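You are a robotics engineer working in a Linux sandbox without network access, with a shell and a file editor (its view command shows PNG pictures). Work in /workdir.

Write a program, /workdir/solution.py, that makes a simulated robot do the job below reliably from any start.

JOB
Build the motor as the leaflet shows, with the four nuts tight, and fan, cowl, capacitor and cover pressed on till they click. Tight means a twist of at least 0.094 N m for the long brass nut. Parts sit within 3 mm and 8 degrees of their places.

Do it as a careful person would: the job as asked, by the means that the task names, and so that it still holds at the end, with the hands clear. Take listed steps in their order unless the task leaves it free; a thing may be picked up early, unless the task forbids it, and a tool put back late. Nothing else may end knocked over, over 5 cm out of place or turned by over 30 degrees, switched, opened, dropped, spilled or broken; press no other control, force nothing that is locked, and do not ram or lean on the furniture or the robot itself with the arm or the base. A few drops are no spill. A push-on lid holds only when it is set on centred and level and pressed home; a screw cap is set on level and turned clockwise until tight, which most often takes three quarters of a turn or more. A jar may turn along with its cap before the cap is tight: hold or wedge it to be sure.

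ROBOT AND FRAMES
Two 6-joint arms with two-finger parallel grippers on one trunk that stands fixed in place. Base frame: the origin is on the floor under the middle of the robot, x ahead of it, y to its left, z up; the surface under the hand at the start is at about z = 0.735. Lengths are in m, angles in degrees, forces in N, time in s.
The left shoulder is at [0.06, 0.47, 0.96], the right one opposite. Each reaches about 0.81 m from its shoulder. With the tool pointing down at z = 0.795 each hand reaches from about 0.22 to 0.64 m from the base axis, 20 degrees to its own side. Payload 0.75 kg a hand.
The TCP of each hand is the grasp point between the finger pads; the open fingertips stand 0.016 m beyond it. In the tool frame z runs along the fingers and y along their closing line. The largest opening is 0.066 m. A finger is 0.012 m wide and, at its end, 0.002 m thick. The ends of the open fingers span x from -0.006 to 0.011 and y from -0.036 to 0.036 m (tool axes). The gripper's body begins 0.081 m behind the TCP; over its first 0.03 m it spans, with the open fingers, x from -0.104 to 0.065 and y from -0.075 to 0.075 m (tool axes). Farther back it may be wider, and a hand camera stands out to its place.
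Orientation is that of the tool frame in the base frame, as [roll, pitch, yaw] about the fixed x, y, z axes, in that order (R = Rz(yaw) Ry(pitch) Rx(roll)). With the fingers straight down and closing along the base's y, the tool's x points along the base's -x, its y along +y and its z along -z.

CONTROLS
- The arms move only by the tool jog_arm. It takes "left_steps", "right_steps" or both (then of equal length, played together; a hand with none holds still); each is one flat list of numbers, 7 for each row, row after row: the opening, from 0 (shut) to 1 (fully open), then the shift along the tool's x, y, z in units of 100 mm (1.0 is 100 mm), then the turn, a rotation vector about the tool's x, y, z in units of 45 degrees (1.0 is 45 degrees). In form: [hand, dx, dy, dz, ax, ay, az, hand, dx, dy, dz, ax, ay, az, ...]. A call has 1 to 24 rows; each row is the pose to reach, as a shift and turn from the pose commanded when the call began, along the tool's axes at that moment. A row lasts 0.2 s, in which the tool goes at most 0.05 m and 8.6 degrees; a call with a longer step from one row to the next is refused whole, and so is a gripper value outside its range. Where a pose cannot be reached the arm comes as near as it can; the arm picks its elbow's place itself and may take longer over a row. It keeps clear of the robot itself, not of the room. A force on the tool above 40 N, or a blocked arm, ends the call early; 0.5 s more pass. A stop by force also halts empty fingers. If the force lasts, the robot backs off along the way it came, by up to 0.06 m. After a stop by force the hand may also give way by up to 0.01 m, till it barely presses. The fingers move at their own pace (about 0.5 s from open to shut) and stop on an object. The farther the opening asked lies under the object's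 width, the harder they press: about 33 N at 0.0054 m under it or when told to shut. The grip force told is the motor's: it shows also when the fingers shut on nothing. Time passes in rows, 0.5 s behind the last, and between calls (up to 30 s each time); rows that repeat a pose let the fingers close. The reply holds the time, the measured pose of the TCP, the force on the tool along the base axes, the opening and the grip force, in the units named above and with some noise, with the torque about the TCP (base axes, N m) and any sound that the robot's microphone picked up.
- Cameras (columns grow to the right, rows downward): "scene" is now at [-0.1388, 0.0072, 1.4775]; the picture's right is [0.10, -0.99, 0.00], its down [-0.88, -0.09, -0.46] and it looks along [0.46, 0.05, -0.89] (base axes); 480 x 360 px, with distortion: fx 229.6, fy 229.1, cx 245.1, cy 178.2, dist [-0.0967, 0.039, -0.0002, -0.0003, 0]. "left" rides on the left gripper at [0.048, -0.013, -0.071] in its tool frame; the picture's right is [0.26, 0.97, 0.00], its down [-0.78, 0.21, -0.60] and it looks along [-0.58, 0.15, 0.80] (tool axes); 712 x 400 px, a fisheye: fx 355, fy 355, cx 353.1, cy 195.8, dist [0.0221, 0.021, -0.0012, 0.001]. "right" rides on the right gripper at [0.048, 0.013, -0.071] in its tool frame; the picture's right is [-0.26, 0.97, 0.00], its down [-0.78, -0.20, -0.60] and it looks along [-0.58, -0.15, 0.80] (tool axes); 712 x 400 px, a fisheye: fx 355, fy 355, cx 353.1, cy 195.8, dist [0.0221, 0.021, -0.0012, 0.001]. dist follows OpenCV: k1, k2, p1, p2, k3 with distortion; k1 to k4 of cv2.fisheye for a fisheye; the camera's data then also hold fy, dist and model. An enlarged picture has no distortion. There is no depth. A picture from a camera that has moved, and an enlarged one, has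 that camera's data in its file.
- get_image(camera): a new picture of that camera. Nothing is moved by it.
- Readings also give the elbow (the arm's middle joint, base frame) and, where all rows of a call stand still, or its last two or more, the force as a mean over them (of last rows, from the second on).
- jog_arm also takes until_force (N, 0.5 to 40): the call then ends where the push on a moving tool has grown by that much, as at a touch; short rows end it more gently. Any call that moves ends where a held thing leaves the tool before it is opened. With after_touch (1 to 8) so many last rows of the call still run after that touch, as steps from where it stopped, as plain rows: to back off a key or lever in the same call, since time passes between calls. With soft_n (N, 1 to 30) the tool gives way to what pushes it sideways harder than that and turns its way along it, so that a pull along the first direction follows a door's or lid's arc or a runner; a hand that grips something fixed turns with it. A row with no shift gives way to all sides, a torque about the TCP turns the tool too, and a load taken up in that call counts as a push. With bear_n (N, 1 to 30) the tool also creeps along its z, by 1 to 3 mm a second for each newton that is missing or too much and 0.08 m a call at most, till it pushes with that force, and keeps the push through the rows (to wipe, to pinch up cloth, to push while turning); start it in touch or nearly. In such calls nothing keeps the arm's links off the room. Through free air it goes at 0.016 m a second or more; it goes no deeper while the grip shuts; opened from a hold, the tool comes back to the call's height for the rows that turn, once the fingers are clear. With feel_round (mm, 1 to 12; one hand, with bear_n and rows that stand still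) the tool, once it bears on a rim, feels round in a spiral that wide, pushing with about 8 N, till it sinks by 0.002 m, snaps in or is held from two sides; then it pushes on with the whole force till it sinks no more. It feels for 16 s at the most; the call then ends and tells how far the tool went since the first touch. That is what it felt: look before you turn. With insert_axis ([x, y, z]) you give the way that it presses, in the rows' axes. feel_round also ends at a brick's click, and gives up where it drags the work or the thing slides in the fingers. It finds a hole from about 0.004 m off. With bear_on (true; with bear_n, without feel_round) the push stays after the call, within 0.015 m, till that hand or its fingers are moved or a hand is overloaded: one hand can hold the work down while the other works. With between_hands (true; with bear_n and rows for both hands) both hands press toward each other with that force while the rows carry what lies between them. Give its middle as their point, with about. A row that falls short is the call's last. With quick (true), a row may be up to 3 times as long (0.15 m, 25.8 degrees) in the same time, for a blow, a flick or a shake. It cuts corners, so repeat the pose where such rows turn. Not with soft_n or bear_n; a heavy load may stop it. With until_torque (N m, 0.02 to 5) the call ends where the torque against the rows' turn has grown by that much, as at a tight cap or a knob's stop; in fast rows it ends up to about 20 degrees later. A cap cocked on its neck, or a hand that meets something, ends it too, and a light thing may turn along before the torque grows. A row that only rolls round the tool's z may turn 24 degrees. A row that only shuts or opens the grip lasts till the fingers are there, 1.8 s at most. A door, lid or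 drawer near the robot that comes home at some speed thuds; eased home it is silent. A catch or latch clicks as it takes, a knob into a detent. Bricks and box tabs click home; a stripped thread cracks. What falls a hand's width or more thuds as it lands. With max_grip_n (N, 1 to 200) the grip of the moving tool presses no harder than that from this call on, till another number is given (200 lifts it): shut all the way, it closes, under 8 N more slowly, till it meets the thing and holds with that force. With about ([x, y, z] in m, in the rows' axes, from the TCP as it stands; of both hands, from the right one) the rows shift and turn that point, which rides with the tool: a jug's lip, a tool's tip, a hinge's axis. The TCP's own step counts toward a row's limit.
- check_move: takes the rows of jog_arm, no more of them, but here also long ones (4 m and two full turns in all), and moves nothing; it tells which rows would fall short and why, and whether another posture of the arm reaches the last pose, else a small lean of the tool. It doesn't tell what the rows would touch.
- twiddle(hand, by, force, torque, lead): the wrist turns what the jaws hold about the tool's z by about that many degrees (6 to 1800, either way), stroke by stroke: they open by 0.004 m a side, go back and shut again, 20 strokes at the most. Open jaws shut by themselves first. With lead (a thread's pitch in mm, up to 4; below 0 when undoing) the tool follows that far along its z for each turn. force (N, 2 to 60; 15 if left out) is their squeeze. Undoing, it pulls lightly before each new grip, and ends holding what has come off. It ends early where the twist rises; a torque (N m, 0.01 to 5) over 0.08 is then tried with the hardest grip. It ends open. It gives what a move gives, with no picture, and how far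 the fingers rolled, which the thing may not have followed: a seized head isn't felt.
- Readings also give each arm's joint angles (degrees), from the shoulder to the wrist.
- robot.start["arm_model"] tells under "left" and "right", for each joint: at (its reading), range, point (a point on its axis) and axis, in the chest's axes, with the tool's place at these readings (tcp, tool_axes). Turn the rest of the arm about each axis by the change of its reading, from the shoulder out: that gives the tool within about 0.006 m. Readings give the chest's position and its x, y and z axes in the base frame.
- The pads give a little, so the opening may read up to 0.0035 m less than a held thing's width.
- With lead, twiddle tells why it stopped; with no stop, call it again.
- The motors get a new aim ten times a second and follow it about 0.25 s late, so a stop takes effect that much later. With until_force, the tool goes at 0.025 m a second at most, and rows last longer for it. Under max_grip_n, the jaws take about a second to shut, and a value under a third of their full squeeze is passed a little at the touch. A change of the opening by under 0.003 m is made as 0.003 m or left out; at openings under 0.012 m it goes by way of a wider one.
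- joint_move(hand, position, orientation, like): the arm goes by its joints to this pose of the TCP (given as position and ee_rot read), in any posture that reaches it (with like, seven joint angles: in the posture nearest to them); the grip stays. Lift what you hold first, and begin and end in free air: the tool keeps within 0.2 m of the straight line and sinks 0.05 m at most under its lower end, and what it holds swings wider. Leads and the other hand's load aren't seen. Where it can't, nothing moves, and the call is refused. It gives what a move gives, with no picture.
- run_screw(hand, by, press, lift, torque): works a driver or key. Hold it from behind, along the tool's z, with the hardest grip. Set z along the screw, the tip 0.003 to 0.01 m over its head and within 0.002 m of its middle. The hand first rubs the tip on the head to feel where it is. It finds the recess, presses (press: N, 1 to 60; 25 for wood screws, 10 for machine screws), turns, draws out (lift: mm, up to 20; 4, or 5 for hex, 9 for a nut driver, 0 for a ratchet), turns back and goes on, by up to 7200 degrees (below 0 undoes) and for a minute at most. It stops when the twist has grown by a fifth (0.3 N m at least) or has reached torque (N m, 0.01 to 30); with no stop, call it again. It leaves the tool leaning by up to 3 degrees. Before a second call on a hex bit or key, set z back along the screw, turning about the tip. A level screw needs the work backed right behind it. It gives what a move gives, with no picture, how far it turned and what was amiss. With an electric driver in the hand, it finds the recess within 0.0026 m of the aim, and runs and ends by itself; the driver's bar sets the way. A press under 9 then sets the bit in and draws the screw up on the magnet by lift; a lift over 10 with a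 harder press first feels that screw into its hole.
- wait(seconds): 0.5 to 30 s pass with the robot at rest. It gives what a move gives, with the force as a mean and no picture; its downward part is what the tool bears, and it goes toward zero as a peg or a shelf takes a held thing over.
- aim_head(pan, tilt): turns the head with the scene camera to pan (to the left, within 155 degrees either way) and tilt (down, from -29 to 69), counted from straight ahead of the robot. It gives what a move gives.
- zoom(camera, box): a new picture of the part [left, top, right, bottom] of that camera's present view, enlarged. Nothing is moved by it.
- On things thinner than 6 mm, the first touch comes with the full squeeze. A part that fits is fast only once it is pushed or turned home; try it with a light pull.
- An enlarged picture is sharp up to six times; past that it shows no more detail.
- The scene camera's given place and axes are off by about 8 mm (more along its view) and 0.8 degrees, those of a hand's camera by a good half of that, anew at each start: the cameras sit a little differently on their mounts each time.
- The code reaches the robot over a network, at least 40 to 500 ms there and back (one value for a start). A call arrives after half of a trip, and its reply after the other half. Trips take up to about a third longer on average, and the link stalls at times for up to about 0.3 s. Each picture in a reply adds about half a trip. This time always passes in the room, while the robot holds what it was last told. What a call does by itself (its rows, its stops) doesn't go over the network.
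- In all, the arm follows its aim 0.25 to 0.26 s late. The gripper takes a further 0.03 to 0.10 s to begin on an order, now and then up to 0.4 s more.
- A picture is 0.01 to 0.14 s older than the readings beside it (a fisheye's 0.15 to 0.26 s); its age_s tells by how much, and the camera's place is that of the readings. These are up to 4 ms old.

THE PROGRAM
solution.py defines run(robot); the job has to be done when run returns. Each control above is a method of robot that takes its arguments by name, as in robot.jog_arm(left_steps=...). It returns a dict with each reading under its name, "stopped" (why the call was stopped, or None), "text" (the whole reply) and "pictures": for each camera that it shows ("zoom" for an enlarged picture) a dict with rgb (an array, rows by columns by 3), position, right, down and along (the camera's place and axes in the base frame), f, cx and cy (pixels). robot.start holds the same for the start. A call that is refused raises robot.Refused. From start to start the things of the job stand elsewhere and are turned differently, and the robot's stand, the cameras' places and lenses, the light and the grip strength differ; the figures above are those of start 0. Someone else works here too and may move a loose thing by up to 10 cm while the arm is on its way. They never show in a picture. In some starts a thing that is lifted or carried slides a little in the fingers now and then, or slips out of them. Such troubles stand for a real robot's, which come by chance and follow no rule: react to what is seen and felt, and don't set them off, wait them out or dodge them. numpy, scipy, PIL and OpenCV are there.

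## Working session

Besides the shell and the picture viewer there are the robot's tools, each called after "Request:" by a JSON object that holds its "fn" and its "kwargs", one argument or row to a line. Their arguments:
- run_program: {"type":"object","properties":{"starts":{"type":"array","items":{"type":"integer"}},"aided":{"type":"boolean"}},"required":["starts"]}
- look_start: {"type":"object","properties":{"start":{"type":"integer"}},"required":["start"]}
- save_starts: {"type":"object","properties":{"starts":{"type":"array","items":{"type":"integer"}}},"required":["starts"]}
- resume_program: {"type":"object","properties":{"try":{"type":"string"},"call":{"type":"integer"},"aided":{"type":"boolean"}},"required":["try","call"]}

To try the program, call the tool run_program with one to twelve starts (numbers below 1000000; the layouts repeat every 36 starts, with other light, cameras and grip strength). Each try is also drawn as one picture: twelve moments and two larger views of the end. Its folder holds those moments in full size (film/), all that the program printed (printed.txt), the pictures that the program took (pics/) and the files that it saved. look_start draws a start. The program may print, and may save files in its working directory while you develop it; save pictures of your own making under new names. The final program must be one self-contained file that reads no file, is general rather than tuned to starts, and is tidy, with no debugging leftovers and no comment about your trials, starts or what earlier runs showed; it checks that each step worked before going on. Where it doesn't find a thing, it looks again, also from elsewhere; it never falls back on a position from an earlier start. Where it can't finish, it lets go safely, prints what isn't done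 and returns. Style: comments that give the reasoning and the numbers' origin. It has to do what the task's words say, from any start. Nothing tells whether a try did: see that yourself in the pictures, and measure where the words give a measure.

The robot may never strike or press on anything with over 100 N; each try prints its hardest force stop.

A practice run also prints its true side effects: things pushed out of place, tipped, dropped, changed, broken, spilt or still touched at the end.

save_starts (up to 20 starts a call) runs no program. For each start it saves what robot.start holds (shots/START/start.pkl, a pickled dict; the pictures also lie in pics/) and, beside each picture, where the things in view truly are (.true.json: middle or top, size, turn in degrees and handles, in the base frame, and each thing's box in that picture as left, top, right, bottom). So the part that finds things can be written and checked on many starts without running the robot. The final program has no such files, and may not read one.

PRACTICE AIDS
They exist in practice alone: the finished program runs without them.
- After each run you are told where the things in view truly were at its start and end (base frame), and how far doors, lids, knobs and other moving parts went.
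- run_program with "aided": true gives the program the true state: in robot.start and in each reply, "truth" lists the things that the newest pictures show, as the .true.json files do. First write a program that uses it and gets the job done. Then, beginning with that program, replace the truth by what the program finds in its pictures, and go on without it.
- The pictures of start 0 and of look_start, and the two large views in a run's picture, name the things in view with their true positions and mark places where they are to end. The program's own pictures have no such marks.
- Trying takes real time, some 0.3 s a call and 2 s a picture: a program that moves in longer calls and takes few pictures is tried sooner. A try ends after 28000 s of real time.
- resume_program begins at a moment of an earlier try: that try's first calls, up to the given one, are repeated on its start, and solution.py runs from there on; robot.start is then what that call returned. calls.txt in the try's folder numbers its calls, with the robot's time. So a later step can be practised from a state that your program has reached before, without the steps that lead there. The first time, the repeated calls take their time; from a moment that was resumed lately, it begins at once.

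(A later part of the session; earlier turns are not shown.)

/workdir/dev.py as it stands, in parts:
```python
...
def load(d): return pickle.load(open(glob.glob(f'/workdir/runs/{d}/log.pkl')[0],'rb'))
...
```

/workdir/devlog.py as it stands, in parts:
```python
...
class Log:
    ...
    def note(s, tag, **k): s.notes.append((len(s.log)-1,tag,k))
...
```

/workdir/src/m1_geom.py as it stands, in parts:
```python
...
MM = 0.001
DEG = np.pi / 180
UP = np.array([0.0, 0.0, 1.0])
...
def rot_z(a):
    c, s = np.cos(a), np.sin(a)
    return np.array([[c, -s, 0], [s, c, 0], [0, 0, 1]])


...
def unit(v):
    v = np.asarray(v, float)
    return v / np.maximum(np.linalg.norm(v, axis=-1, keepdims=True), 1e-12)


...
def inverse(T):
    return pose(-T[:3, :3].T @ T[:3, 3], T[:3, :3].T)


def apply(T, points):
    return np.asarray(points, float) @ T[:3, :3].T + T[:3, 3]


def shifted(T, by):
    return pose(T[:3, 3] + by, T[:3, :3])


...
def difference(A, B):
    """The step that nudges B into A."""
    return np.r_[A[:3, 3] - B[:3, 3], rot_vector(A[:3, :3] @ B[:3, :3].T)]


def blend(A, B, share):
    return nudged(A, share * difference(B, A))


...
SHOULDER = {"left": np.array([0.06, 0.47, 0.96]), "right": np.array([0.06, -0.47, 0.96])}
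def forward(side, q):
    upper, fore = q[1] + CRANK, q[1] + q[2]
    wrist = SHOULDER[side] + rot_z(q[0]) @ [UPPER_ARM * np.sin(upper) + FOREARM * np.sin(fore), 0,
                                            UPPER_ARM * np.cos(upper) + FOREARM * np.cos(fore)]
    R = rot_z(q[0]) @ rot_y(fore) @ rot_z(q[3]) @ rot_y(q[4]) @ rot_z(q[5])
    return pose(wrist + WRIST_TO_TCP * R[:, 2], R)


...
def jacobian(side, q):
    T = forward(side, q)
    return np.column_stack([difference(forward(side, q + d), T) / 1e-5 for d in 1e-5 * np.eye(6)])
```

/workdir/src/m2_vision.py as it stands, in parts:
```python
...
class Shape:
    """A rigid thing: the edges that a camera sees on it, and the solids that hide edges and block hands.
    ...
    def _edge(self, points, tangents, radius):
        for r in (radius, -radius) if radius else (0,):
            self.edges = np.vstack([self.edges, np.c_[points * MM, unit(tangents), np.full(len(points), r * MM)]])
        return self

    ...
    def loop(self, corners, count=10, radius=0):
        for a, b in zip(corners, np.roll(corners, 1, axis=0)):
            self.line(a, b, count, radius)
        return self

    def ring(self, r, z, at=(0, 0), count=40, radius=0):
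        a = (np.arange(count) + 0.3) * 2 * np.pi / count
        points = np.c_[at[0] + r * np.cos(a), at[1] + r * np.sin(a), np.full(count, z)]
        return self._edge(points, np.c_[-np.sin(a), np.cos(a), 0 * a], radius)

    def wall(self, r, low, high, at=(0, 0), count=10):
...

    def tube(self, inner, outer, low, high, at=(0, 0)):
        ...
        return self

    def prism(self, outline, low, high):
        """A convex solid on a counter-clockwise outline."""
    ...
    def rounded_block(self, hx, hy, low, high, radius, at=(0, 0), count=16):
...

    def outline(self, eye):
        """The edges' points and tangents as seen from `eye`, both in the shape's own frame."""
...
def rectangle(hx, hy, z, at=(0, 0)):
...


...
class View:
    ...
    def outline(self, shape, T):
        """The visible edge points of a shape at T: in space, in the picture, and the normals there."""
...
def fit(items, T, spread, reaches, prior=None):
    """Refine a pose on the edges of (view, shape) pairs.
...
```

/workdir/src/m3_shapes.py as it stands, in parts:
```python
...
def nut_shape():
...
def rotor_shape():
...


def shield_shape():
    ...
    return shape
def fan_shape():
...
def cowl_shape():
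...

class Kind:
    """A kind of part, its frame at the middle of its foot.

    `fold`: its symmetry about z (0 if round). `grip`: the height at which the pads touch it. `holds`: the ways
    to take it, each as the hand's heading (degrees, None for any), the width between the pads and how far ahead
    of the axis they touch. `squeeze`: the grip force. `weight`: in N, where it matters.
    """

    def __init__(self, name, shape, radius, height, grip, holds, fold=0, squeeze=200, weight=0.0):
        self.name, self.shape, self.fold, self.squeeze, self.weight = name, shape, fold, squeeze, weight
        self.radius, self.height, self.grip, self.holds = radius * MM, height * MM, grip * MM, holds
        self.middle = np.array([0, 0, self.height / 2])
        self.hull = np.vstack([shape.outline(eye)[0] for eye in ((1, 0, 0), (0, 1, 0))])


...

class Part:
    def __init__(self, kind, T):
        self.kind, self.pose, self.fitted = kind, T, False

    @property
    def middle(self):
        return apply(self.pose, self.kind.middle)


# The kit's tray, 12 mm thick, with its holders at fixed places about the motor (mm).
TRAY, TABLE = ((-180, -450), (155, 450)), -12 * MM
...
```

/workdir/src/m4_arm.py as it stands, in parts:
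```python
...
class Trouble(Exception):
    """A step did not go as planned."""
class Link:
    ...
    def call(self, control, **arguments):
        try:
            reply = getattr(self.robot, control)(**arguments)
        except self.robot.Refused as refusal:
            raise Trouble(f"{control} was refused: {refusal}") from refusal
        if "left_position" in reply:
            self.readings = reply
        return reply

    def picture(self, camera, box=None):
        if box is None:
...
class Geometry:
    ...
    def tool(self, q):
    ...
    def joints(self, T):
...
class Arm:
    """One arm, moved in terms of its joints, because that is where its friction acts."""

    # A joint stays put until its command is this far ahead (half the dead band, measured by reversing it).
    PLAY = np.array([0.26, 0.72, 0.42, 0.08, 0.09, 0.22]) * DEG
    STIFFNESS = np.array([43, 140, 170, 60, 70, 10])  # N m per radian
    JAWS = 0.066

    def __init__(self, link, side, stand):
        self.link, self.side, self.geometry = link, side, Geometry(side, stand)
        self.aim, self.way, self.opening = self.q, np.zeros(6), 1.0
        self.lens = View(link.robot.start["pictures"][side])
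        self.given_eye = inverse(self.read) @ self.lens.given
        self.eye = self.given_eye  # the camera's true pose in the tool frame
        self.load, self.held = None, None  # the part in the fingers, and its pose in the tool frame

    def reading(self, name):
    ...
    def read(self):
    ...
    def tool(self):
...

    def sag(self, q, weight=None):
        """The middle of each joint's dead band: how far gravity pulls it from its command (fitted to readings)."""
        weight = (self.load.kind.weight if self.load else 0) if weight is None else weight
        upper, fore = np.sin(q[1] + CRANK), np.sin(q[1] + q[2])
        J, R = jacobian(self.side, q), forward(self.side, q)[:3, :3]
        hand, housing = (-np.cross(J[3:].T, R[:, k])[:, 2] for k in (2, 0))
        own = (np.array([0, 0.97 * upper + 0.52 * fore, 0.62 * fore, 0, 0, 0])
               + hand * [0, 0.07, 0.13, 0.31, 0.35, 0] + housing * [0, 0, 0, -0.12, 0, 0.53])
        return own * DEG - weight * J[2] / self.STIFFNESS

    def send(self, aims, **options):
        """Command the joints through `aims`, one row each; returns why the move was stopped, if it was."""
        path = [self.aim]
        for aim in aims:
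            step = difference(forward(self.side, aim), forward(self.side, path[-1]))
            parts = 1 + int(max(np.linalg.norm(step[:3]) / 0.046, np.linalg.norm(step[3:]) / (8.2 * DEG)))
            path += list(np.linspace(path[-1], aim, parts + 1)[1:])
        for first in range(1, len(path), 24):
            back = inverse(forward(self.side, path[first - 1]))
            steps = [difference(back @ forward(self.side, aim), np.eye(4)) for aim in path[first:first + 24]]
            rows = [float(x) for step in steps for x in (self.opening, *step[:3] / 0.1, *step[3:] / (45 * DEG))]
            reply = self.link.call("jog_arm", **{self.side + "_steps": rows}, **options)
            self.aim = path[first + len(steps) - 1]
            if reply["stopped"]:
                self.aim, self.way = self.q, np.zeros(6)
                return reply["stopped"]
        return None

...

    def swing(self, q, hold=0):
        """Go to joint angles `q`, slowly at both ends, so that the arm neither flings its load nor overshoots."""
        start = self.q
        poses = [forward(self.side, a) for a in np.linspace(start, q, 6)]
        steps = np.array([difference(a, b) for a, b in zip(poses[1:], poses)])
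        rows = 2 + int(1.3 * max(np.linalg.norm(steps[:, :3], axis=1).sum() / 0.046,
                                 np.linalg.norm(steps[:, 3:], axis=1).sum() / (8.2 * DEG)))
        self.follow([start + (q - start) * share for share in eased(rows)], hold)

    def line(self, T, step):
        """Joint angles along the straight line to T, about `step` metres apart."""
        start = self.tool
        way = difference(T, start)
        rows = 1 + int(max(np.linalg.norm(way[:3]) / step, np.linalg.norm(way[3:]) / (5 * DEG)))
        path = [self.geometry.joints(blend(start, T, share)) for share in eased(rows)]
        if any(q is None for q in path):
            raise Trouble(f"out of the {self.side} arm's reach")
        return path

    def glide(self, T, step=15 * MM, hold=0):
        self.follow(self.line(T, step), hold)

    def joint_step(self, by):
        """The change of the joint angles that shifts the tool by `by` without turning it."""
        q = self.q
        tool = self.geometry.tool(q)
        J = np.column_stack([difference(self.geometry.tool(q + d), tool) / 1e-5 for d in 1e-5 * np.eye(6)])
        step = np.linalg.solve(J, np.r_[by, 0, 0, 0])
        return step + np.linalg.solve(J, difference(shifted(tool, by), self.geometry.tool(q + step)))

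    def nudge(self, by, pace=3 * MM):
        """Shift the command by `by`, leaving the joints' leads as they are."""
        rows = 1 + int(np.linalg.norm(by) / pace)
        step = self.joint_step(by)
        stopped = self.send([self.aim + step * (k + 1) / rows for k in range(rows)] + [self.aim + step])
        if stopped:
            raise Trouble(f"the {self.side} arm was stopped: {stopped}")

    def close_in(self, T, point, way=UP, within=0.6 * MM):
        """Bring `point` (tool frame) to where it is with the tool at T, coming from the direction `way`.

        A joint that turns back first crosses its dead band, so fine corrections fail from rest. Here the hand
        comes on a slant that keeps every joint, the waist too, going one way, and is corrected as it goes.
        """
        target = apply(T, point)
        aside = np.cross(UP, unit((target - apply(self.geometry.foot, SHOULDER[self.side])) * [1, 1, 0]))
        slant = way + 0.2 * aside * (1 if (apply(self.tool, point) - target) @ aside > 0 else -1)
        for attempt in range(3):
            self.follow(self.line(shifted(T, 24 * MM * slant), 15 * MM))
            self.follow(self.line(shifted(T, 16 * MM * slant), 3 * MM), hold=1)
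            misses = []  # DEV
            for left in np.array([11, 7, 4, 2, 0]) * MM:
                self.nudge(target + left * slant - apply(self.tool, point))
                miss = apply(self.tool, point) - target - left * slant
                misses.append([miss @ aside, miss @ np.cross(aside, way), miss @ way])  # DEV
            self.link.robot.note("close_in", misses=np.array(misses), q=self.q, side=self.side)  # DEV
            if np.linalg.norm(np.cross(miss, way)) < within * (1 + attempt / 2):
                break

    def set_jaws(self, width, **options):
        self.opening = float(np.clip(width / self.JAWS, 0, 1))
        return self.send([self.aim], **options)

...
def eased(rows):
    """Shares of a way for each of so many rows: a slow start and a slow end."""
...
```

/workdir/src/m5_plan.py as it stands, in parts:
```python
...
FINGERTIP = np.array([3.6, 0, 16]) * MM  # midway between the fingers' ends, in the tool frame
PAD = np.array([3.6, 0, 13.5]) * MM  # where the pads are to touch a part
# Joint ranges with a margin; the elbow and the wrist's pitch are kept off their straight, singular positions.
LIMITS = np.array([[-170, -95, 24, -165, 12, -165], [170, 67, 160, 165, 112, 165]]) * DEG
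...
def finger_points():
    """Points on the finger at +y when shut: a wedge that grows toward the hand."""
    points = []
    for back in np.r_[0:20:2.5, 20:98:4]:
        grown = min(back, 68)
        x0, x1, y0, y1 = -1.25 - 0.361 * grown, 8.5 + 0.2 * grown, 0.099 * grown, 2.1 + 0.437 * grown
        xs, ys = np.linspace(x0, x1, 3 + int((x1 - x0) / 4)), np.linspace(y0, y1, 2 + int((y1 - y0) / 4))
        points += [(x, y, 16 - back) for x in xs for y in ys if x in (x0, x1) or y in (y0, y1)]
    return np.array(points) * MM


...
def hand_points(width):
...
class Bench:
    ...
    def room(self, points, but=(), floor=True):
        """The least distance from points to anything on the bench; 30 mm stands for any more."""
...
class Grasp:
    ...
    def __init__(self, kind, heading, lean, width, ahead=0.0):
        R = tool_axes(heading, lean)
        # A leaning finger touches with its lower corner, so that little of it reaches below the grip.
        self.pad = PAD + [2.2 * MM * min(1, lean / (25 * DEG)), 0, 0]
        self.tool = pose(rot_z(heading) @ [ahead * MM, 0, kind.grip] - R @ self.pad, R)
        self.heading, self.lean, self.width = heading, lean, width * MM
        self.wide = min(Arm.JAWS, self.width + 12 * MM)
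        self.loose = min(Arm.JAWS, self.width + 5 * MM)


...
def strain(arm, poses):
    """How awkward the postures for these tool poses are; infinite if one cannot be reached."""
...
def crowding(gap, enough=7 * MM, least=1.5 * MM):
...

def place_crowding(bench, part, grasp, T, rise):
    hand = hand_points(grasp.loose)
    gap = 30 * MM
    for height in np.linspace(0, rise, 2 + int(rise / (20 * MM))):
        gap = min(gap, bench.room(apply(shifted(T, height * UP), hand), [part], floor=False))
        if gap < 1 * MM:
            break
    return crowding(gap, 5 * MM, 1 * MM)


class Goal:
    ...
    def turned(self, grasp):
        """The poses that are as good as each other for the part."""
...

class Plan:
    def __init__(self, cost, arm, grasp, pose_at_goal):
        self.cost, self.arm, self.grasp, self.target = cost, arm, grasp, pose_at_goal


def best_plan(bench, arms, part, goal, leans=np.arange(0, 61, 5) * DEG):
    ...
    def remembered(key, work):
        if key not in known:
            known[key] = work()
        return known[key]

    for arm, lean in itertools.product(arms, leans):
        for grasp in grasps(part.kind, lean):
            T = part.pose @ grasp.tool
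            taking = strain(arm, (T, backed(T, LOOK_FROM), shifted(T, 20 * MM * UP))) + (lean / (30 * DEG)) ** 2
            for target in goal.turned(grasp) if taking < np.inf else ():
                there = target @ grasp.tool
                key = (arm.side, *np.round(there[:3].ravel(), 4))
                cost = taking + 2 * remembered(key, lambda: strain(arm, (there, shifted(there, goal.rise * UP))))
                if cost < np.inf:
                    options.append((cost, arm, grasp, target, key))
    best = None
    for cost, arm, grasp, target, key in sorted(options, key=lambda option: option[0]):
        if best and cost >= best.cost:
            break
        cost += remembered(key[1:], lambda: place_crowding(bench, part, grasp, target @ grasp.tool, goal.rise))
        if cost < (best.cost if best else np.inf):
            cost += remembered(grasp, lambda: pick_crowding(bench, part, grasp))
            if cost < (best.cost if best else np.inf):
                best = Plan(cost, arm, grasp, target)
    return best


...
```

View /workdir/tmp/m.png

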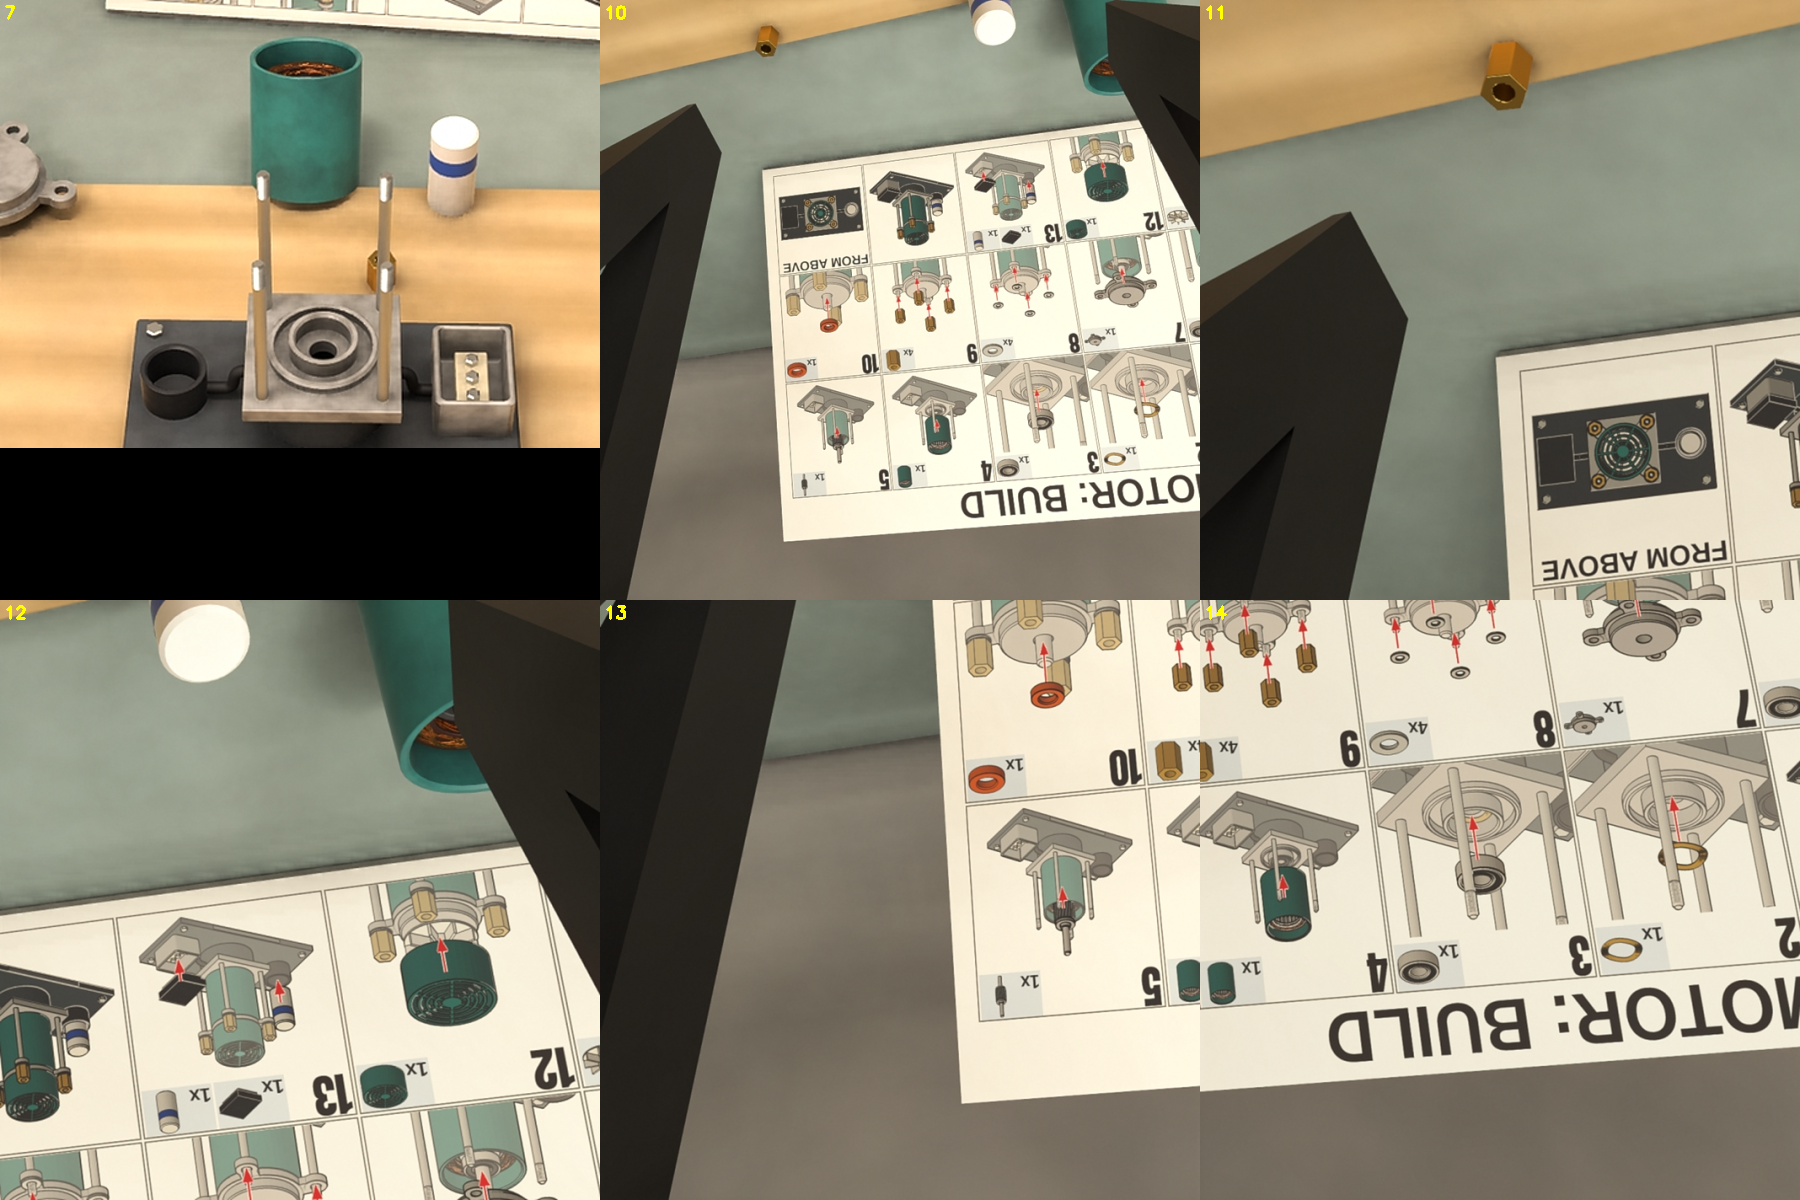

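```bash
cd /workdir; cat exp7.py; cat runs/013_start4/printed.txt | cut -c1-200 | head -50; cat prof.py | head -30; tail -30 runs/010_start0/calls.txt | cut -c1-160
```

```text
def main(robot):
    link=Link(robot); A={s:Arm(link,s,np.eye(4)) for s in SHOULDER}
    for s,arm in A.items():
        q=rest_joints(s); T=forward(s,q)
        link.call('joint_move',hand=s,position=[float(x) for x in T[:3,3]],orientation=[float(x) for x in Rotation.from_matrix(T[:3,:3]).as_euler('xyz',degrees=True)]); arm.aim=q
    s='left'; arm=A[s]; point=PAD; now=lambda: apply(arm.tool,point); rng=np.random.default_rng(1)
    for r,lean,turn in ((.60,15,20),(.66,35,-15)):
        T=pose(SHOULDER[s]+[r,0,-.05],tool_axes(turn*DEG,lean*DEG)); target=apply(T,point); q0=arm.geometry.joints(T); print('q',np.degrees(q0).round())
        up=lambda h,off=(0,0): arm.geometry.joints(shifted(T,np.array([*off,h])*MM))
        for how in ('wait','jog'):
            arm.swing(up(40)); arm.follow([up(h) for h in (30,20,12,6,3,0)]); out=[now()-target]
            for k in range(5):
                link.call('wait',seconds=1) if how=='wait' else arm.send([arm.aim]*3); out.append(now()-target)
            print(how,*(np.array(out).T/MM).round(1))
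        out=[]
        for k in range(8):
            off=rng.uniform(-1,1,2)
            arm.follow([up(22,(off[0],off[1]+3))]*2); arm.follow([up(h,(off[0],off[1]+h*.14)) for h in (18,14,11,8,6,4,2,0)]); out.append(now()-target-np.r_[off,0]*MM)
        print('repeat',*(np.array(out).T/MM).round(1))
        out=[]
        for k in range(8):
            off=rng.uniform(-1.5,1.5,2); c=up(0,off); c=c-arm.sag(c); band=np.array([.3,.9,.6,.15,.15,.3])*DEG
            arm.send([c+band*a*(-1)**i for i,a in enumerate(np.linspace(1.5,.5,11)) for _ in (0,1)]+[c,c]); out.append(now()-target-np.r_[off,0]*MM)
        print('dither',*(np.array(out).T/MM).round(1))
q [ -2.  45.  51.   6.  71. -23.]
wait [-0.4 -0.6 -0.8 -0.9 -0.9 -1. ] [-0.1  0.1  0.   0.2  0.3  0.4] [ 0.7  0.2 -0.3 -0.7 -1.  -1.4]
jog [-0.2 -0.3 -0.5 -0.6 -0.5 -0.6] [-1.  -1.1 -1.2 -1.3 -1.5 -1.6] [ 0.7  0.3 -0.1 -0.4 -0.7 -1. ]
repeat [ 0.   0.6 -0.3 -0.2 -0.2 -0.1  0.9  0.7] [-0.4 -0.   0.4  0.3  0.8  0.   2.  -0.5] [0.5 1.5 0.7 0.  0.  0.  0.5 0.6]
dither [ 0.3 -1.3  0.   1.   1.  -2.1 -0.9 -2.2] [ 0.8 -1.  -1.3 -0.2 -0.9  0.4 -0.2  0.1] [-2.4  1.  -1.2 -3.5  0.7 -2.8 -1.   1.2]
q [  3.  45.  55. -14.  47.  25.]
wait [-0.1  0.2 -0.  -0.1 -0.2 -0.6] [ 0.5  0.2 -0.  -0.2 -0.3 -0.3] [ 2.3  1.7  1.2  0.5  0.1 -0.3]
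jog [ 0.2  0.1 -0.2 -0.3 -0.5 -0.6] [-0.3 -0.2 -0.1 -0.   0.1  0.2] [ 1.4  1.   0.5  0.1 -0.1 -0.5]
repeat [ 0.3 -0.3  1.3  0.2  0.4  0.7  0.1  0.1] [1.1 0.2 0.7 0.7 0.8 0.1 0.7 1. ] [1.7 0.8 1.5 1.6 1.5 1.4 1.9 2. ]
dither [ 0.6 -0.6 -0.7 -0.3  0.1  0.5  0.4  1.1] [-0.1  1.6  0.2  0.8  0.6  1.3  1.7 -1.2] [-2.6  1.  -2.3  2.8 -4.   0.9 -0.7  0.9]
calls 79 real 118 cpu 1
from dev import *
from scipy.ndimage import maximum_filter
def cyl(r,lo,hi): return Shape().ring(r,hi).ring(r,lo).wall(r,lo,hi).tube(0,r,lo,hi)
def views(run,name):
    log,notes=load2(run); N=[n for n in notes if name in n[1]]
    return [noted_view(log,n) for n in N],(N[0][2]['at'] if N else None)
def place(V,shape,at,z,yaws=(0,),radius=.006):
    best=max((seek(v,shape,[pose([at[0],at[1],z],rot_z(a*DEG)) for a in yaws],radius,.0004) for v in V),key=lambda b:b[1])
    return fit([(v,shape) for v in V],best[0],np.r_[.01,.01,.0005,.001,.001,.1 if len(yaws)>1 else 1e-4],np.array([2,1.5,1,.7,.5])*MM)
def profile(V,T,R,Z,top=14):
    rs=np.arange(1.5,R,.1); zs=np.arange(-1,Z,.15); a=np.linspace(0,2*np.pi,48,endpoint=False); S=[]
    for v in V:
        r,z,t=np.meshgrid(rs,zs,a,indexing='ij'); P=np.stack([r*np.cos(t),r*np.sin(t),z],-1).reshape(-1,3)*MM; tg=np.stack([-np.sin(t),np.cos(t),0*t],-1).reshape(-1,3)
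        uv=v.project(apply(T,P)); al=unit(v.project(apply(T,P+1e-4*tg))-uv); n=np.c_[al[:,1],-al[:,0]]; uv=uv.reshape(-1,48,2); n=n.reshape(-1,48,2); s=[]
        for i in range(0,len(uv),20000):
            g=np.linalg.norm(sample(v.smooth(1.2),uv[i:i+20000]+n[i:i+20000])-sample(v.smooth(1.2),uv[i:i+20000]-n[i:i+20000]),axis=-1)
            s.append((np.sqrt(np.minimum(g,1.5))*v.edge_fit(uv[i:i+20000],n[i:i+20000],1.2)).mean(1))
        S.append(np.concatenate(s).reshape(len(rs),len(zs)))
    m=np.mean(S,0); pk=np.argwhere((m==maximum_filter(m,(5,9)))); pk=sorted(pk,key=lambda p:-m[p[0],p[1]])[:top]
    return ' '.join(f'({rs[i]:.1f},{zs[j]:.1f}){m[i,j]*100:.0f}' for i,j in pk)
if __name__=='__main__':
  for name,sh,z,R,Z in [('spring',cyl(13,0,2),.008,15,4),('bearing',cyl(13,0,8),.006,15,10),('slinger',cyl(10,0,5),.006,12,7),('washer',cyl(7.5,0,2),.008,9,4),('stator',cyl(30,0,72),0,32,74),
    ('rotor',Shape().ring(3.9,127).wall(5,90,125).wall(5,2,25).wall(15.5,35,75),0,17,129),('shield',Shape().ring(6,24).ring(26,24),0,32,26),('fan',Shape().ring(25,1.5).ring(8,14),0,27,16),('cowl',cyl(30,0,33),0,32,35),('cap',cyl(13.5,0,51),0,16,54),('stand',cyl(17,0,34),0,20,40)]:
    for run in ('007_start0','007_start15','007_start4'):
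        V,at=views(run,name)
        if len(V)<2: continue
        T,ag=place(V,sh,at,z,radius=.025 if name in('cowl','cap','stand') else .004)
        print(name,run[-2:],len(V),round(ag,2),((T[:3,3]-at*[1,1,0])/MM).round(1),profile(V,T,R,Z,12 if Z>20 else 8),flush=True)
291 558.4 s jog_arm
292 559.8 s jog_arm
293 561.3 s jog_arm
294 562.8 s jog_arm
295 564.2 s jog_arm
296 565.7 s jog_arm
297 567.1 s jog_arm
298 568.6 s jog_arm
299 570.0 s jog_arm
300 571.6 s jog_arm
301 573.1 s jog_arm
302 574.6 s jog_arm
303 576.0 s jog_arm
304 577.4 s jog_arm
305 578.9 s jog_arm
306 580.3 s jog_arm
307 581.7 s jog_arm
308 583.2 s jog_arm
309 584.6 s jog_arm
310 586.1 s jog_arm
311 587.6 s jog_arm
312 588.2 s zoom
313 589.0 s zoom
314 590.8 s jog_arm
315 592.3 s wait
316 594.1 s jog_arm
317 598.6 s jog_arm
318 602.2 s jog_arm
319 602.8 s zoom
320 604.6 s wait
```

```bash
cd /workdir; cp -r src src_v1; python3 - <<'E'
import re
def sub(f,a,b,n=1):
    t=open(f).read(); assert t.count(a)>=1,(f,a); open(f,'w').write(t.replace(a,b) if n==0 else t.replace(a,b,n))
def between(f,a,b,new):
    t=open(f).read(); i=t.index(a); j=t.index(b,i) if b else len(t); open(f,'w').write(t[:i]+new+t[j:])
f='src/m4_arm.py'
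sub(f,"PLAY = np.array([0.26,","PLAY = np.array([0.30,")
sub(f,"self.aim, self.way, self.opening = self.q, np.zeros(6), 1.0","self.aim, self.way, self.opening = self.q, np.zeros(6), 1.0\n        self.offset = np.zeros(3)  # what the last fine approach had to add to its command")
between(f,"    def send(self","    def swing(",'''    def send(self, aims, openings=None, **options):
        """Command the joints through `aims`, a row or more each; returns why the move was stopped, if it was."""
        path, jaws = [self.aim], [self.opening]
        for aim, opening in zip(aims, openings or [self.opening] * len(aims)):
            step = difference(forward(self.side, aim), forward(self.side, path[-1]))
            parts = 1 + int(max(np.linalg.norm(step[:3]) / 0.046, np.linalg.norm(step[3:]) / (8.4 * DEG)))
            path += list(np.linspace(path[-1], aim, parts + 1)[1:])
            jaws += [opening] * parts
        for first in range(1, len(path), 24):
            back = inverse(forward(self.side, path[first - 1]))
            steps = [difference(back @ forward(self.side, aim), np.eye(4)) for aim in path[first:first + 24]]
            rows = [float(x) for opening, step in zip(jaws[first:], steps)
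                    for x in (opening, *step[:3] / 0.1, *step[3:] / (45 * DEG))]
            reply = self.link.call("jog_arm", **{self.side + "_steps": rows}, **options)
            self.aim, self.opening = path[first + len(steps) - 1], jaws[first + len(steps) - 1]
            if reply["stopped"]:
                self.aim, self.way = self.q, np.zeros(6)
                return reply["stopped"]
        return None

    def aims_for(self, path, before=None):
        """Commands that lead each joint by its play in the direction that it is to go."""
        aims, before = [], self.q if before is None else before
        for q in path:
            self.way = np.where(np.abs(q - before) > 0.008 * DEG, np.sign(q - before), self.way)
            aims.append(q - self.sag(q) + self.PLAY * self.way)
            before = q
        return aims

    def follow(self, path, hold=0, before=None, **options):
        """Move along a list of joint angles."""
        aims = self.aims_for(path, before)
        stopped = self.send(aims + aims[-1:] * hold, **options)
        if stopped:
            raise Trouble(f"the {self.side} arm was stopped: {stopped}")

    def postures(self, poses):
        path = [self.geometry.joints(T) for T in poses]
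        if any(q is None for q in path):
            raise Trouble(f"out of the {self.side} arm's reach")
        return path

''')
between(f,"    def line(self","    def set_jaws(",'''    def glide(self, T, step=15 * MM, hold=0):
        """Go to T along a straight line, in rows of about `step` metres."""
        start = self.tool
        way = difference(T, start)
        rows = 1 + int(max(np.linalg.norm(way[:3]) / step, np.linalg.norm(way[3:]) / (5 * DEG)))
        self.follow(self.postures([blend(start, T, share) for share in eased(rows)]), hold)

    def run_along(self, T, way, stations):
        """Pass through T shifted by each of `stations` (mm) along `way`; the first is where the hand is meant to be now."""
        path = self.postures([shifted(T, self.offset + station * MM * way) for station in stations])
        self.follow(path[1:], before=path[0])

    def close_in(self, T, point, way=UP, within=0.6 * MM, depth_counts=0.0):
        """Bring `point` (tool frame) to where it is with the tool at T, coming from the direction `way`.

        Small corrections from rest drown in the joints' friction. So the hand comes on a slight slant that keeps
        every big joint going one way, learns its offset on the first half, and starts over if it ends too far off.
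        """
        target = apply(T, point)
        aside = np.cross(UP, unit((target - apply(self.geometry.foot, SHOULDER[self.side])) * [1, 1, 0]))
        across = unit(np.cross(aside, way))
        elbow = [q[2] for q in self.postures([T, shifted(T, MM * way), shifted(T, MM * across)])]
        slant = way + 0.11 * (aside * (1 if (apply(self.tool, point) - target) @ aside > 0 else -1)
                              + across * np.sign((elbow[1] - elbow[0]) * (elbow[2] - elbow[0])))
        self.offset = np.zeros(3)
        for attempt in range(4):
            self.glide(shifted(T, self.offset + 26 * MM * slant), 10 * MM)
            self.run_along(T, slant, (26, 22.5, 19.5, 17, 15, 14))
            first = apply(self.tool, point) - target - 14 * MM * slant  # DEV
            if attempt == 0:
                self.offset -= 0.7 * (apply(self.tool, point) - target - 14 * MM * slant)
            self.run_along(T, slant, (14, 11, 8.5, 6, 4, 2.3, 1, 0))
            miss = apply(self.tool, point) - target
            self.link.robot.note("close_in", first=first, miss=miss, axes=np.array([aside, across, way]), slant=slant, q=self.q, side=self.side, attempt=attempt, offset=self.offset.copy())  # DEV
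            if np.linalg.norm(miss - (1 - depth_counts) * (miss @ way) * way) < within * (1 + attempt / 3):
                return
            self.offset -= 0.6 * miss

    def bear(self, point, force):
        """Command the joints so far past their angles that `point` (tool frame) presses down with `force` newtons."""
        q = self.q
        J, lever = jacobian(self.side, q), forward(self.side, q)[:3, :3] @ point
        torque = -force * (J[2] + np.cross(J[3:].T, lever)[:, 2])
        self.way = np.clip(torque / self.STIFFNESS / self.PLAY, -1, 1)
        aim = q - self.sag(q, 0) + torque / self.STIFFNESS + self.PLAY * self.way
        stopped = self.send(list(np.linspace(self.aim, aim, 5)[1:]) + [aim] * 2)
        if stopped:
            raise Trouble(f"the {self.side} arm was stopped: {stopped}")

''')
sub(f,'''    def sag(self''','''    @property
    def borne(self):
        """The upward force on the tool."""
        return self.reading("contact_force")[2]

    def sag(self''')
sub(f,'''        if "left_position" in reply:
            self.readings = reply
''','''        if "left_position" in reply:
            self.readings = reply
        if set(reply) - set(self.robot.start) - {"stopped", "truth"} or reply.get("stopped"): print("   !", control, reply["text"][-0:][:200].replace("\\n", "|") if reply.get("stopped") else "", {k: reply[k] for k in set(reply) - set(self.robot.start) - {"truth"}})  # DEV
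''')
f='src/m3_shapes.py'
between(f,"class Kind:","class Part:",'''def spring_shape():
    """A thin ring with three waves."""
    shape, a = Shape().tube(8.6, 12.7, 0.5, 1.5), np.arange(60) * 6 * DEG
    for r, wave in ((12.68, 0.47), (8.58, 0.40)):
        shape._edge(np.c_[r * np.cos(a), r * np.sin(a), 1 + wave * np.cos(3 * a)],
                    np.c_[-r * np.sin(a), r * np.cos(a), -3 * wave * np.sin(3 * a)], 0)
    return shape


class Kind:
    """A kind of part, its frame at the middle of its foot.

    `fold`: its symmetry about z (0 if round). `grip`: the height of the fingertips when they hold it; if it is
    `flat`, that of their lower corners. `holds`: the ways to take it, each as the hand's heading (degrees, None
    for any), the width between the pads and how far ahead of the axis they touch. `squeeze`: the grip force.
    `weight`: in N, where it matters.
    """

    def __init__(self, name, shape, radius, height, grip, holds, fold=0, flat=False, squeeze=200, weight=0.0):
        self.name, self.shape, self.fold, self.flat, self.squeeze, self.weight = name, shape, fold, flat, squeeze, weight
        self.radius, self.height, self.grip, self.holds = radius * MM, height * MM, grip * MM, holds
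        self.middle = np.array([0, 0, self.height / 2])
        self.hull = np.vstack([shape.outline(eye)[0] for eye in ((1, 0, 0), (0, 1, 0))])


SPRING = Kind("wave spring", spring_shape(), 13, 2, -1.5, [(None, 25.4, 0)], fold=3, flat=True, squeeze=12)
BEARING = Kind("bearing", Shape().ring(12.75, 8, count=50).ring(11.05, 8, count=50).ring(7.07, 8).ring(5.85, 8, count=30)
               .ring(5.15, 7.25, count=30).ring(12.9, 0.6, count=50).wall(12.9, 1, 7.5, count=5).tube(5.15, 12.9, 0.6, 7.9),
               13, 8, 4.8, [(None, 25.8, 0)], flat=True, squeeze=20)
STATOR = Kind("stator", Shape().ring(30, 72, count=70).ring(28, 72).ring(27, 71, count=60).ring(30, 0, count=70).ring(17.2, 56)
              .wall(30, 0, 72, count=24).tube(27, 30, 0, 71).tube(17.2, 27, 14, 56), 30, 72, 62, [(None, 60, 0)], weight=4.3)
ROTOR = Kind("rotor", rotor_shape(), 15.5, 127, 112, [(None, 10, 0)], weight=2.2)
SHIELD = Kind("top end shield", shield_shape(), 47.6, 24, 18.5, [(None, 53.2, 0)], fold=4, flat=True)
WASHER = Kind("washer", Shape().ring(7.35, 2).ring(3.55, 2, count=30).ring(7.5, 0.2).tube(3.55, 7.4, 0.2, 2),
              7.5, 2, -1.5, [(None, 15, 0)], flat=True, squeeze=12)
NUT = Kind("nut", nut_shape(), 7.5, 18, 11.5, [(0, 12.9, 0)], fold=6)
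SLINGER = Kind("slinger ring", Shape().ring(10, 5, count=50).ring(5.9, 5, count=30).ring(5.05, 4.3, count=30).ring(10, 0.1, count=50)
               .wall(10, 0, 5, count=3).tube(5.05, 10, 0.1, 5), 10, 5, 1.5, [(None, 20, 0)], flat=True, squeeze=12)
# Of nine blades none are opposite; two that are 160 degrees apart face each other along a chord.
FAN = Kind("fan", fan_shape(), 25, 14, 6.5, [(10, 49.2, 4.3), (-170, 49.2, -4.3)], fold=9, squeeze=20)
COWL = Kind("cowl", cowl_shape(), 30, 33, 24, [(None, 60, 0)], squeeze=20)
CAPACITOR = Kind("capacitor", Shape().ring(10.95, 52.3).ring(12.5, 50.9).ring(12.5, 40).ring(12.5, 30.1).ring(12.5, 1.5)
                 .wall(12.5, 2, 50, count=20).tube(0, 12.5, 1.5, 50.9), 12.5, 52.3, 40, [(None, 25, 0)], squeeze=20)
COVER = Kind("cover", Shape().rounded_block(24.9, 18.9, 6.4, 16.4, 1.2, count=14).loop(rectangle(21.3, 15.3, 0.3), 8)
             .prism(rectangle(21.3, 15.3, 0), 0.3, 6.4), 31, 16.4, 9.5, [(0, 37.8, 0), (90, 49.8, 0)], fold=2, flat=True, squeeze=20)


''')
sub('src/m2_vision.py','_edge(','edge(',0); sub(f,'._edge(','.edge(',0)
f='src/m5_plan.py'
sub(f,'PAD = np.array([3.6, 0, 13.5]) * MM  # where the pads are to touch a part\n','')
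sub(f,"x0, x1, y0, y1 = -1.25 - 0.361 * grown, 8.5 + 0.2 * grown,","x0, x1, y0, y1 = min(-3, -1.25 - 0.361 * grown), max(10.5, 8.5 + 0.2 * grown),")
sub(f,'''        # A leaning finger touches with its lower corner, so that little of it reaches below the grip.
        self.pad = PAD + [2.2 * MM * min(1, lean / (25 * DEG)), 0, 0]
''','''        # On a flat part a leaning finger touches with its lower corner, so that little of it reaches below the grip.
        self.pad = FINGERTIP + [4.4 * MM * min(1, lean / (25 * DEG)) * kind.flat, 0, 0]
''')
between(f,"def place_crowding(","class Plan:",'''def place_crowding(bench, part, grasp, poses, rise):
    hand = hand_points(grasp.loose)
    gap = 30 * MM
    # The fingertips may end just above what the part sits on, so the test begins a little higher.
    for T, height in itertools.product(poses, np.linspace(3.5 * MM, rise, 2 + int(rise / (20 * MM)))):
        gap = min(gap, bench.room(apply(shifted(T, height * UP), hand), [part], floor=False))
        if gap < 1 * MM:
            break
    return crowding(gap, 5 * MM, 1 * MM)


class Goal:
    """A place for a part, with the heights (mm) of its foot: clear of everything, first able to touch, where it is
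    let go, and home.

    `fold`: the symmetry of the fit, as for a Kind. `tamp`: the opening (mm) with which fingertips can press on the
    part. `clicks`: it is a push fit. `sweep`: how far the hand is to turn it in one stroke.
    """

    def __init__(self, kind, at, clear, entry, release, home, fold=0, tamp=None, clicks=False, sweep=0.0):
        self.kind, self.at, self.fold, self.tamp, self.clicks, self.sweep = kind, np.array(at) * MM, fold, tamp, clicks, sweep
        self.clear, self.entry, self.release, self.home = clear * MM, entry * MM, release * MM, home * MM

    def pose(self, z, yaw):
        return pose([*self.at, z], rot_z(yaw))

    def yaws(self, grasp):
        """The turns that are as good as each other for the part."""
        return np.arange(0, 360, 360 / self.fold) * DEG if self.fold else np.arange(0, 360, 7.5) * DEG - grasp.heading


''')
sub(f,'''    def __init__(self, cost, arm, grasp, pose_at_goal):
        self.cost, self.arm, self.grasp, self.target = cost, arm, grasp, pose_at_goal
''','''    def __init__(self, cost, arm, grasp, yaw):
        self.cost, self.arm, self.grasp, self.yaw = cost, arm, grasp, yaw
''')
between(f,"            for target in goal.turned(grasp)","        if cost < (best.cost if best else np.inf):\n            cost += remembered(grasp",'''            for yaw in goal.yaws(grasp) if taking < np.inf else ():
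                there = [goal.pose(goal.release, yaw - back) @ grasp.tool for back in sorted({0, goal.sweep / 2, goal.sweep})]
                key = (arm.side, *np.round(there[0][:3].ravel(), 4))
                cost = taking + 2 * remembered(key, lambda: strain(arm, there + [goal.pose(goal.clear, yaw) @ grasp.tool]))
                if cost < np.inf:
                    options.append((cost, arm, grasp, yaw, there, key))
    best = None
    for cost, arm, grasp, yaw, there, key in sorted(options, key=lambda option: option[0]):
        if best and cost >= best.cost:
            break
        cost += remembered(key[1:], lambda: place_crowding(bench, part, grasp, there, goal.clear - goal.release))
''')
sub(f,"best = Plan(cost, arm, grasp, target)","best = Plan(cost, arm, grasp, yaw)")
E
python3 - <<'E'
import pickle
log,notes=pickle.load(open('/workdir/runs/010_start0/log.pkl','rb'))
print(log[0][2].keys()); print(set(k for m,a,r in log for k in r)-set(log[0][2]))
print(log[300][2]['text'])
log,notes=pickle.load(open('/workdir/runs/010_start4/log.pkl','rb'))
print(log[-1][2]['text'])
E
```

```text
dict_keys(['stopped', 'text', 'time_s', 'left_position', 'left_ee_rot', 'left_contact_force', 'left_ft_torque', 'left_gripper_width', 'left_finger_force', 'left_joint angles', 'left_elbow', 'right_position', 'right_ee_rot', 'right_contact_force', 'right_ft_torque', 'right_gripper_width', 'right_finger_force', 'right_joint angles', 'right_elbow', 'chest position', 'chest axes', 'head pan, tilt', 'truth', 'pictures', 'arm_model'])
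{'2.94 times; it has an f, cx and cy of its own', '3.50 times; it has an f, cx and cy of its own', '1.88 times; it has an f, cx and cy of its own', "right joints allow a turn about the tool's z of", '2.89 times; it has an f, cx and cy of its own', '1.41 times; it has an f, cx and cy of its own', '5.74 times; it has an f, cx and cy of its own', '1.66 times; it has an f, cx and cy of its own', '1.70 times; it has an f, cx and cy of its own', '3.48 times; it has an f, cx and cy of its own', '5.71 times; it has an f, cx and cy of its own', '5.59 times; it has an f, cx and cy of its own', '4.67 times; it has an f, cx and cy of its own', '3.60 times; it has an f, cx and cy of its own', '2.86 times; it has an f, cx and cy of its own', '1.39 times; it has an f, cx and cy of its own', '2.02 times; it has an f, cx and cy of its own', "left joints allow a turn about the tool's z of", '5.70 times; it has an f, cx and cy of its own', '4.75 times; it has an f, cx and cy of its own', '5.69 times; it has an f, cx and cy of its own', '5.58 times; it has an f, cx and cy of its own', '1.48 times; it has an f, cx and cy of its own', '1.75 times; it has an f, cx and cy of its own', '5.73 times; it has an f, cx and cy of its own', '2.38 times; it has an f, cx and cy of its own', '3.37 times; it has an f, cx and cy of its own', 'right_mean force', '3.54 times; it has an f, cx and cy of its own', '3.20 times; it has an f, cx and cy of its own', '5.66 times; it has an f, cx and cy of its own', '1.64 times; it has an f, cx and cy of its own', '3.14 times; it has an f, cx and cy of its own', '1.76 times; it has an f, cx and cy of its own', '1.68 times; it has an f, cx and cy of its own', '1.91 times; it has an f, cx and cy of its own', '3.12 times; it has an f, cx and cy of its own', '1.97 times;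 it has an f, cx and cy of its own', '1.85 times; it has an f, cx and cy of its own', 'left_mean force', '1.67 times; it has an f, cx and cy of its own', '1.47 times; it has an f, cx and cy of its own', '4.56 times; it has an f, cx and cy of its own'}
time_s: 571.6
left_position: [0.3923, 0.0554, 0.9169]
left_ee_rot: [-176.4, 8.1, 131.0]
left_contact_force: [0.6, 0.0, -1.5]
left_ft_torque: [0.02, 0.06, -0.02]
left_gripper_width: 0.0094
left_finger_force: 33.5
left_joint angles: [50.0, 32.3, 0.0, 70.7, 3.7, 68.9, -0.4]
left_elbow: [0.1952, 0.309, 1.182]
right_position: [0.4704, -0.0653, 0.9873]
right_ee_rot: [176.3, 40.3, -66.7]
right_contact_force: [-0.7, -0.1, 0.1]
right_ft_torque: [-0.02, 0.02, -0.06]
right_gripper_width: 0.066
right_finger_force: 0.1
right_joint angles: [31.6, 45.5, 0.0, 42.3, 40.4, 89.9, -82.3]
right_elbow: [0.278, -0.3359, 1.128]
left joints allow a turn about the tool's z of: [170.0, -170.0]
chest position: [-0.0, 0.0001, 0.96]
chest axes: [[1.0, 0.0, 0.0], [0.0, 1.0, 0.0], [0.0, 0.0, 1.0]]
head pan, tilt: [6.0, 62.5]
time_s: 283.4
left_position: [0.6448, 0.0932, 0.8435]
left_ee_rot: [-165.8, 42.3, 132.5]
left_contact_force: [-6.2, 4.3, -4.7]
left_ft_torque: [-0.07, -0.04, -0.01]
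left_gripper_width: 0.0592
left_finger_force: 32.9
left_joint angles: [24.9, 62.5, 0.0, 38.9, 38.4, 50.3, -45.8]
left_elbow: [0.326, 0.346, 1.046]
right_position: [0.3382, -0.4705, 1.0647]
right_ee_rot: [-179.7, 0.5, 180.0]
right_contact_force: [1.5, 0.4, 0.0]
right_ft_torque: [0.01, 0.0, -0.01]
right_gripper_width: 0.0659
right_finger_force: 0.1
right_joint angles: [0.2, -15.7, 0.0, 105.8, -0.3, 89.4, 0.2]
right_elbow: [0.0361, -0.4699, 1.265]
left joints allow a turn about the tool's z of: [130.0, -220.0]
chest position: [-0.0, 0.0001, 0.9601]
chest axes: [[1.0, 0.0, -0.0001], [0.0, 1.0, 0.0], [0.0001, 0.0, 1.0]]
head pan, tilt: [-9.3, 40.6]
stops so far: 1
stopped in row 5 (left hand): the arm was blocked; the commanded pose is now the measured one
```

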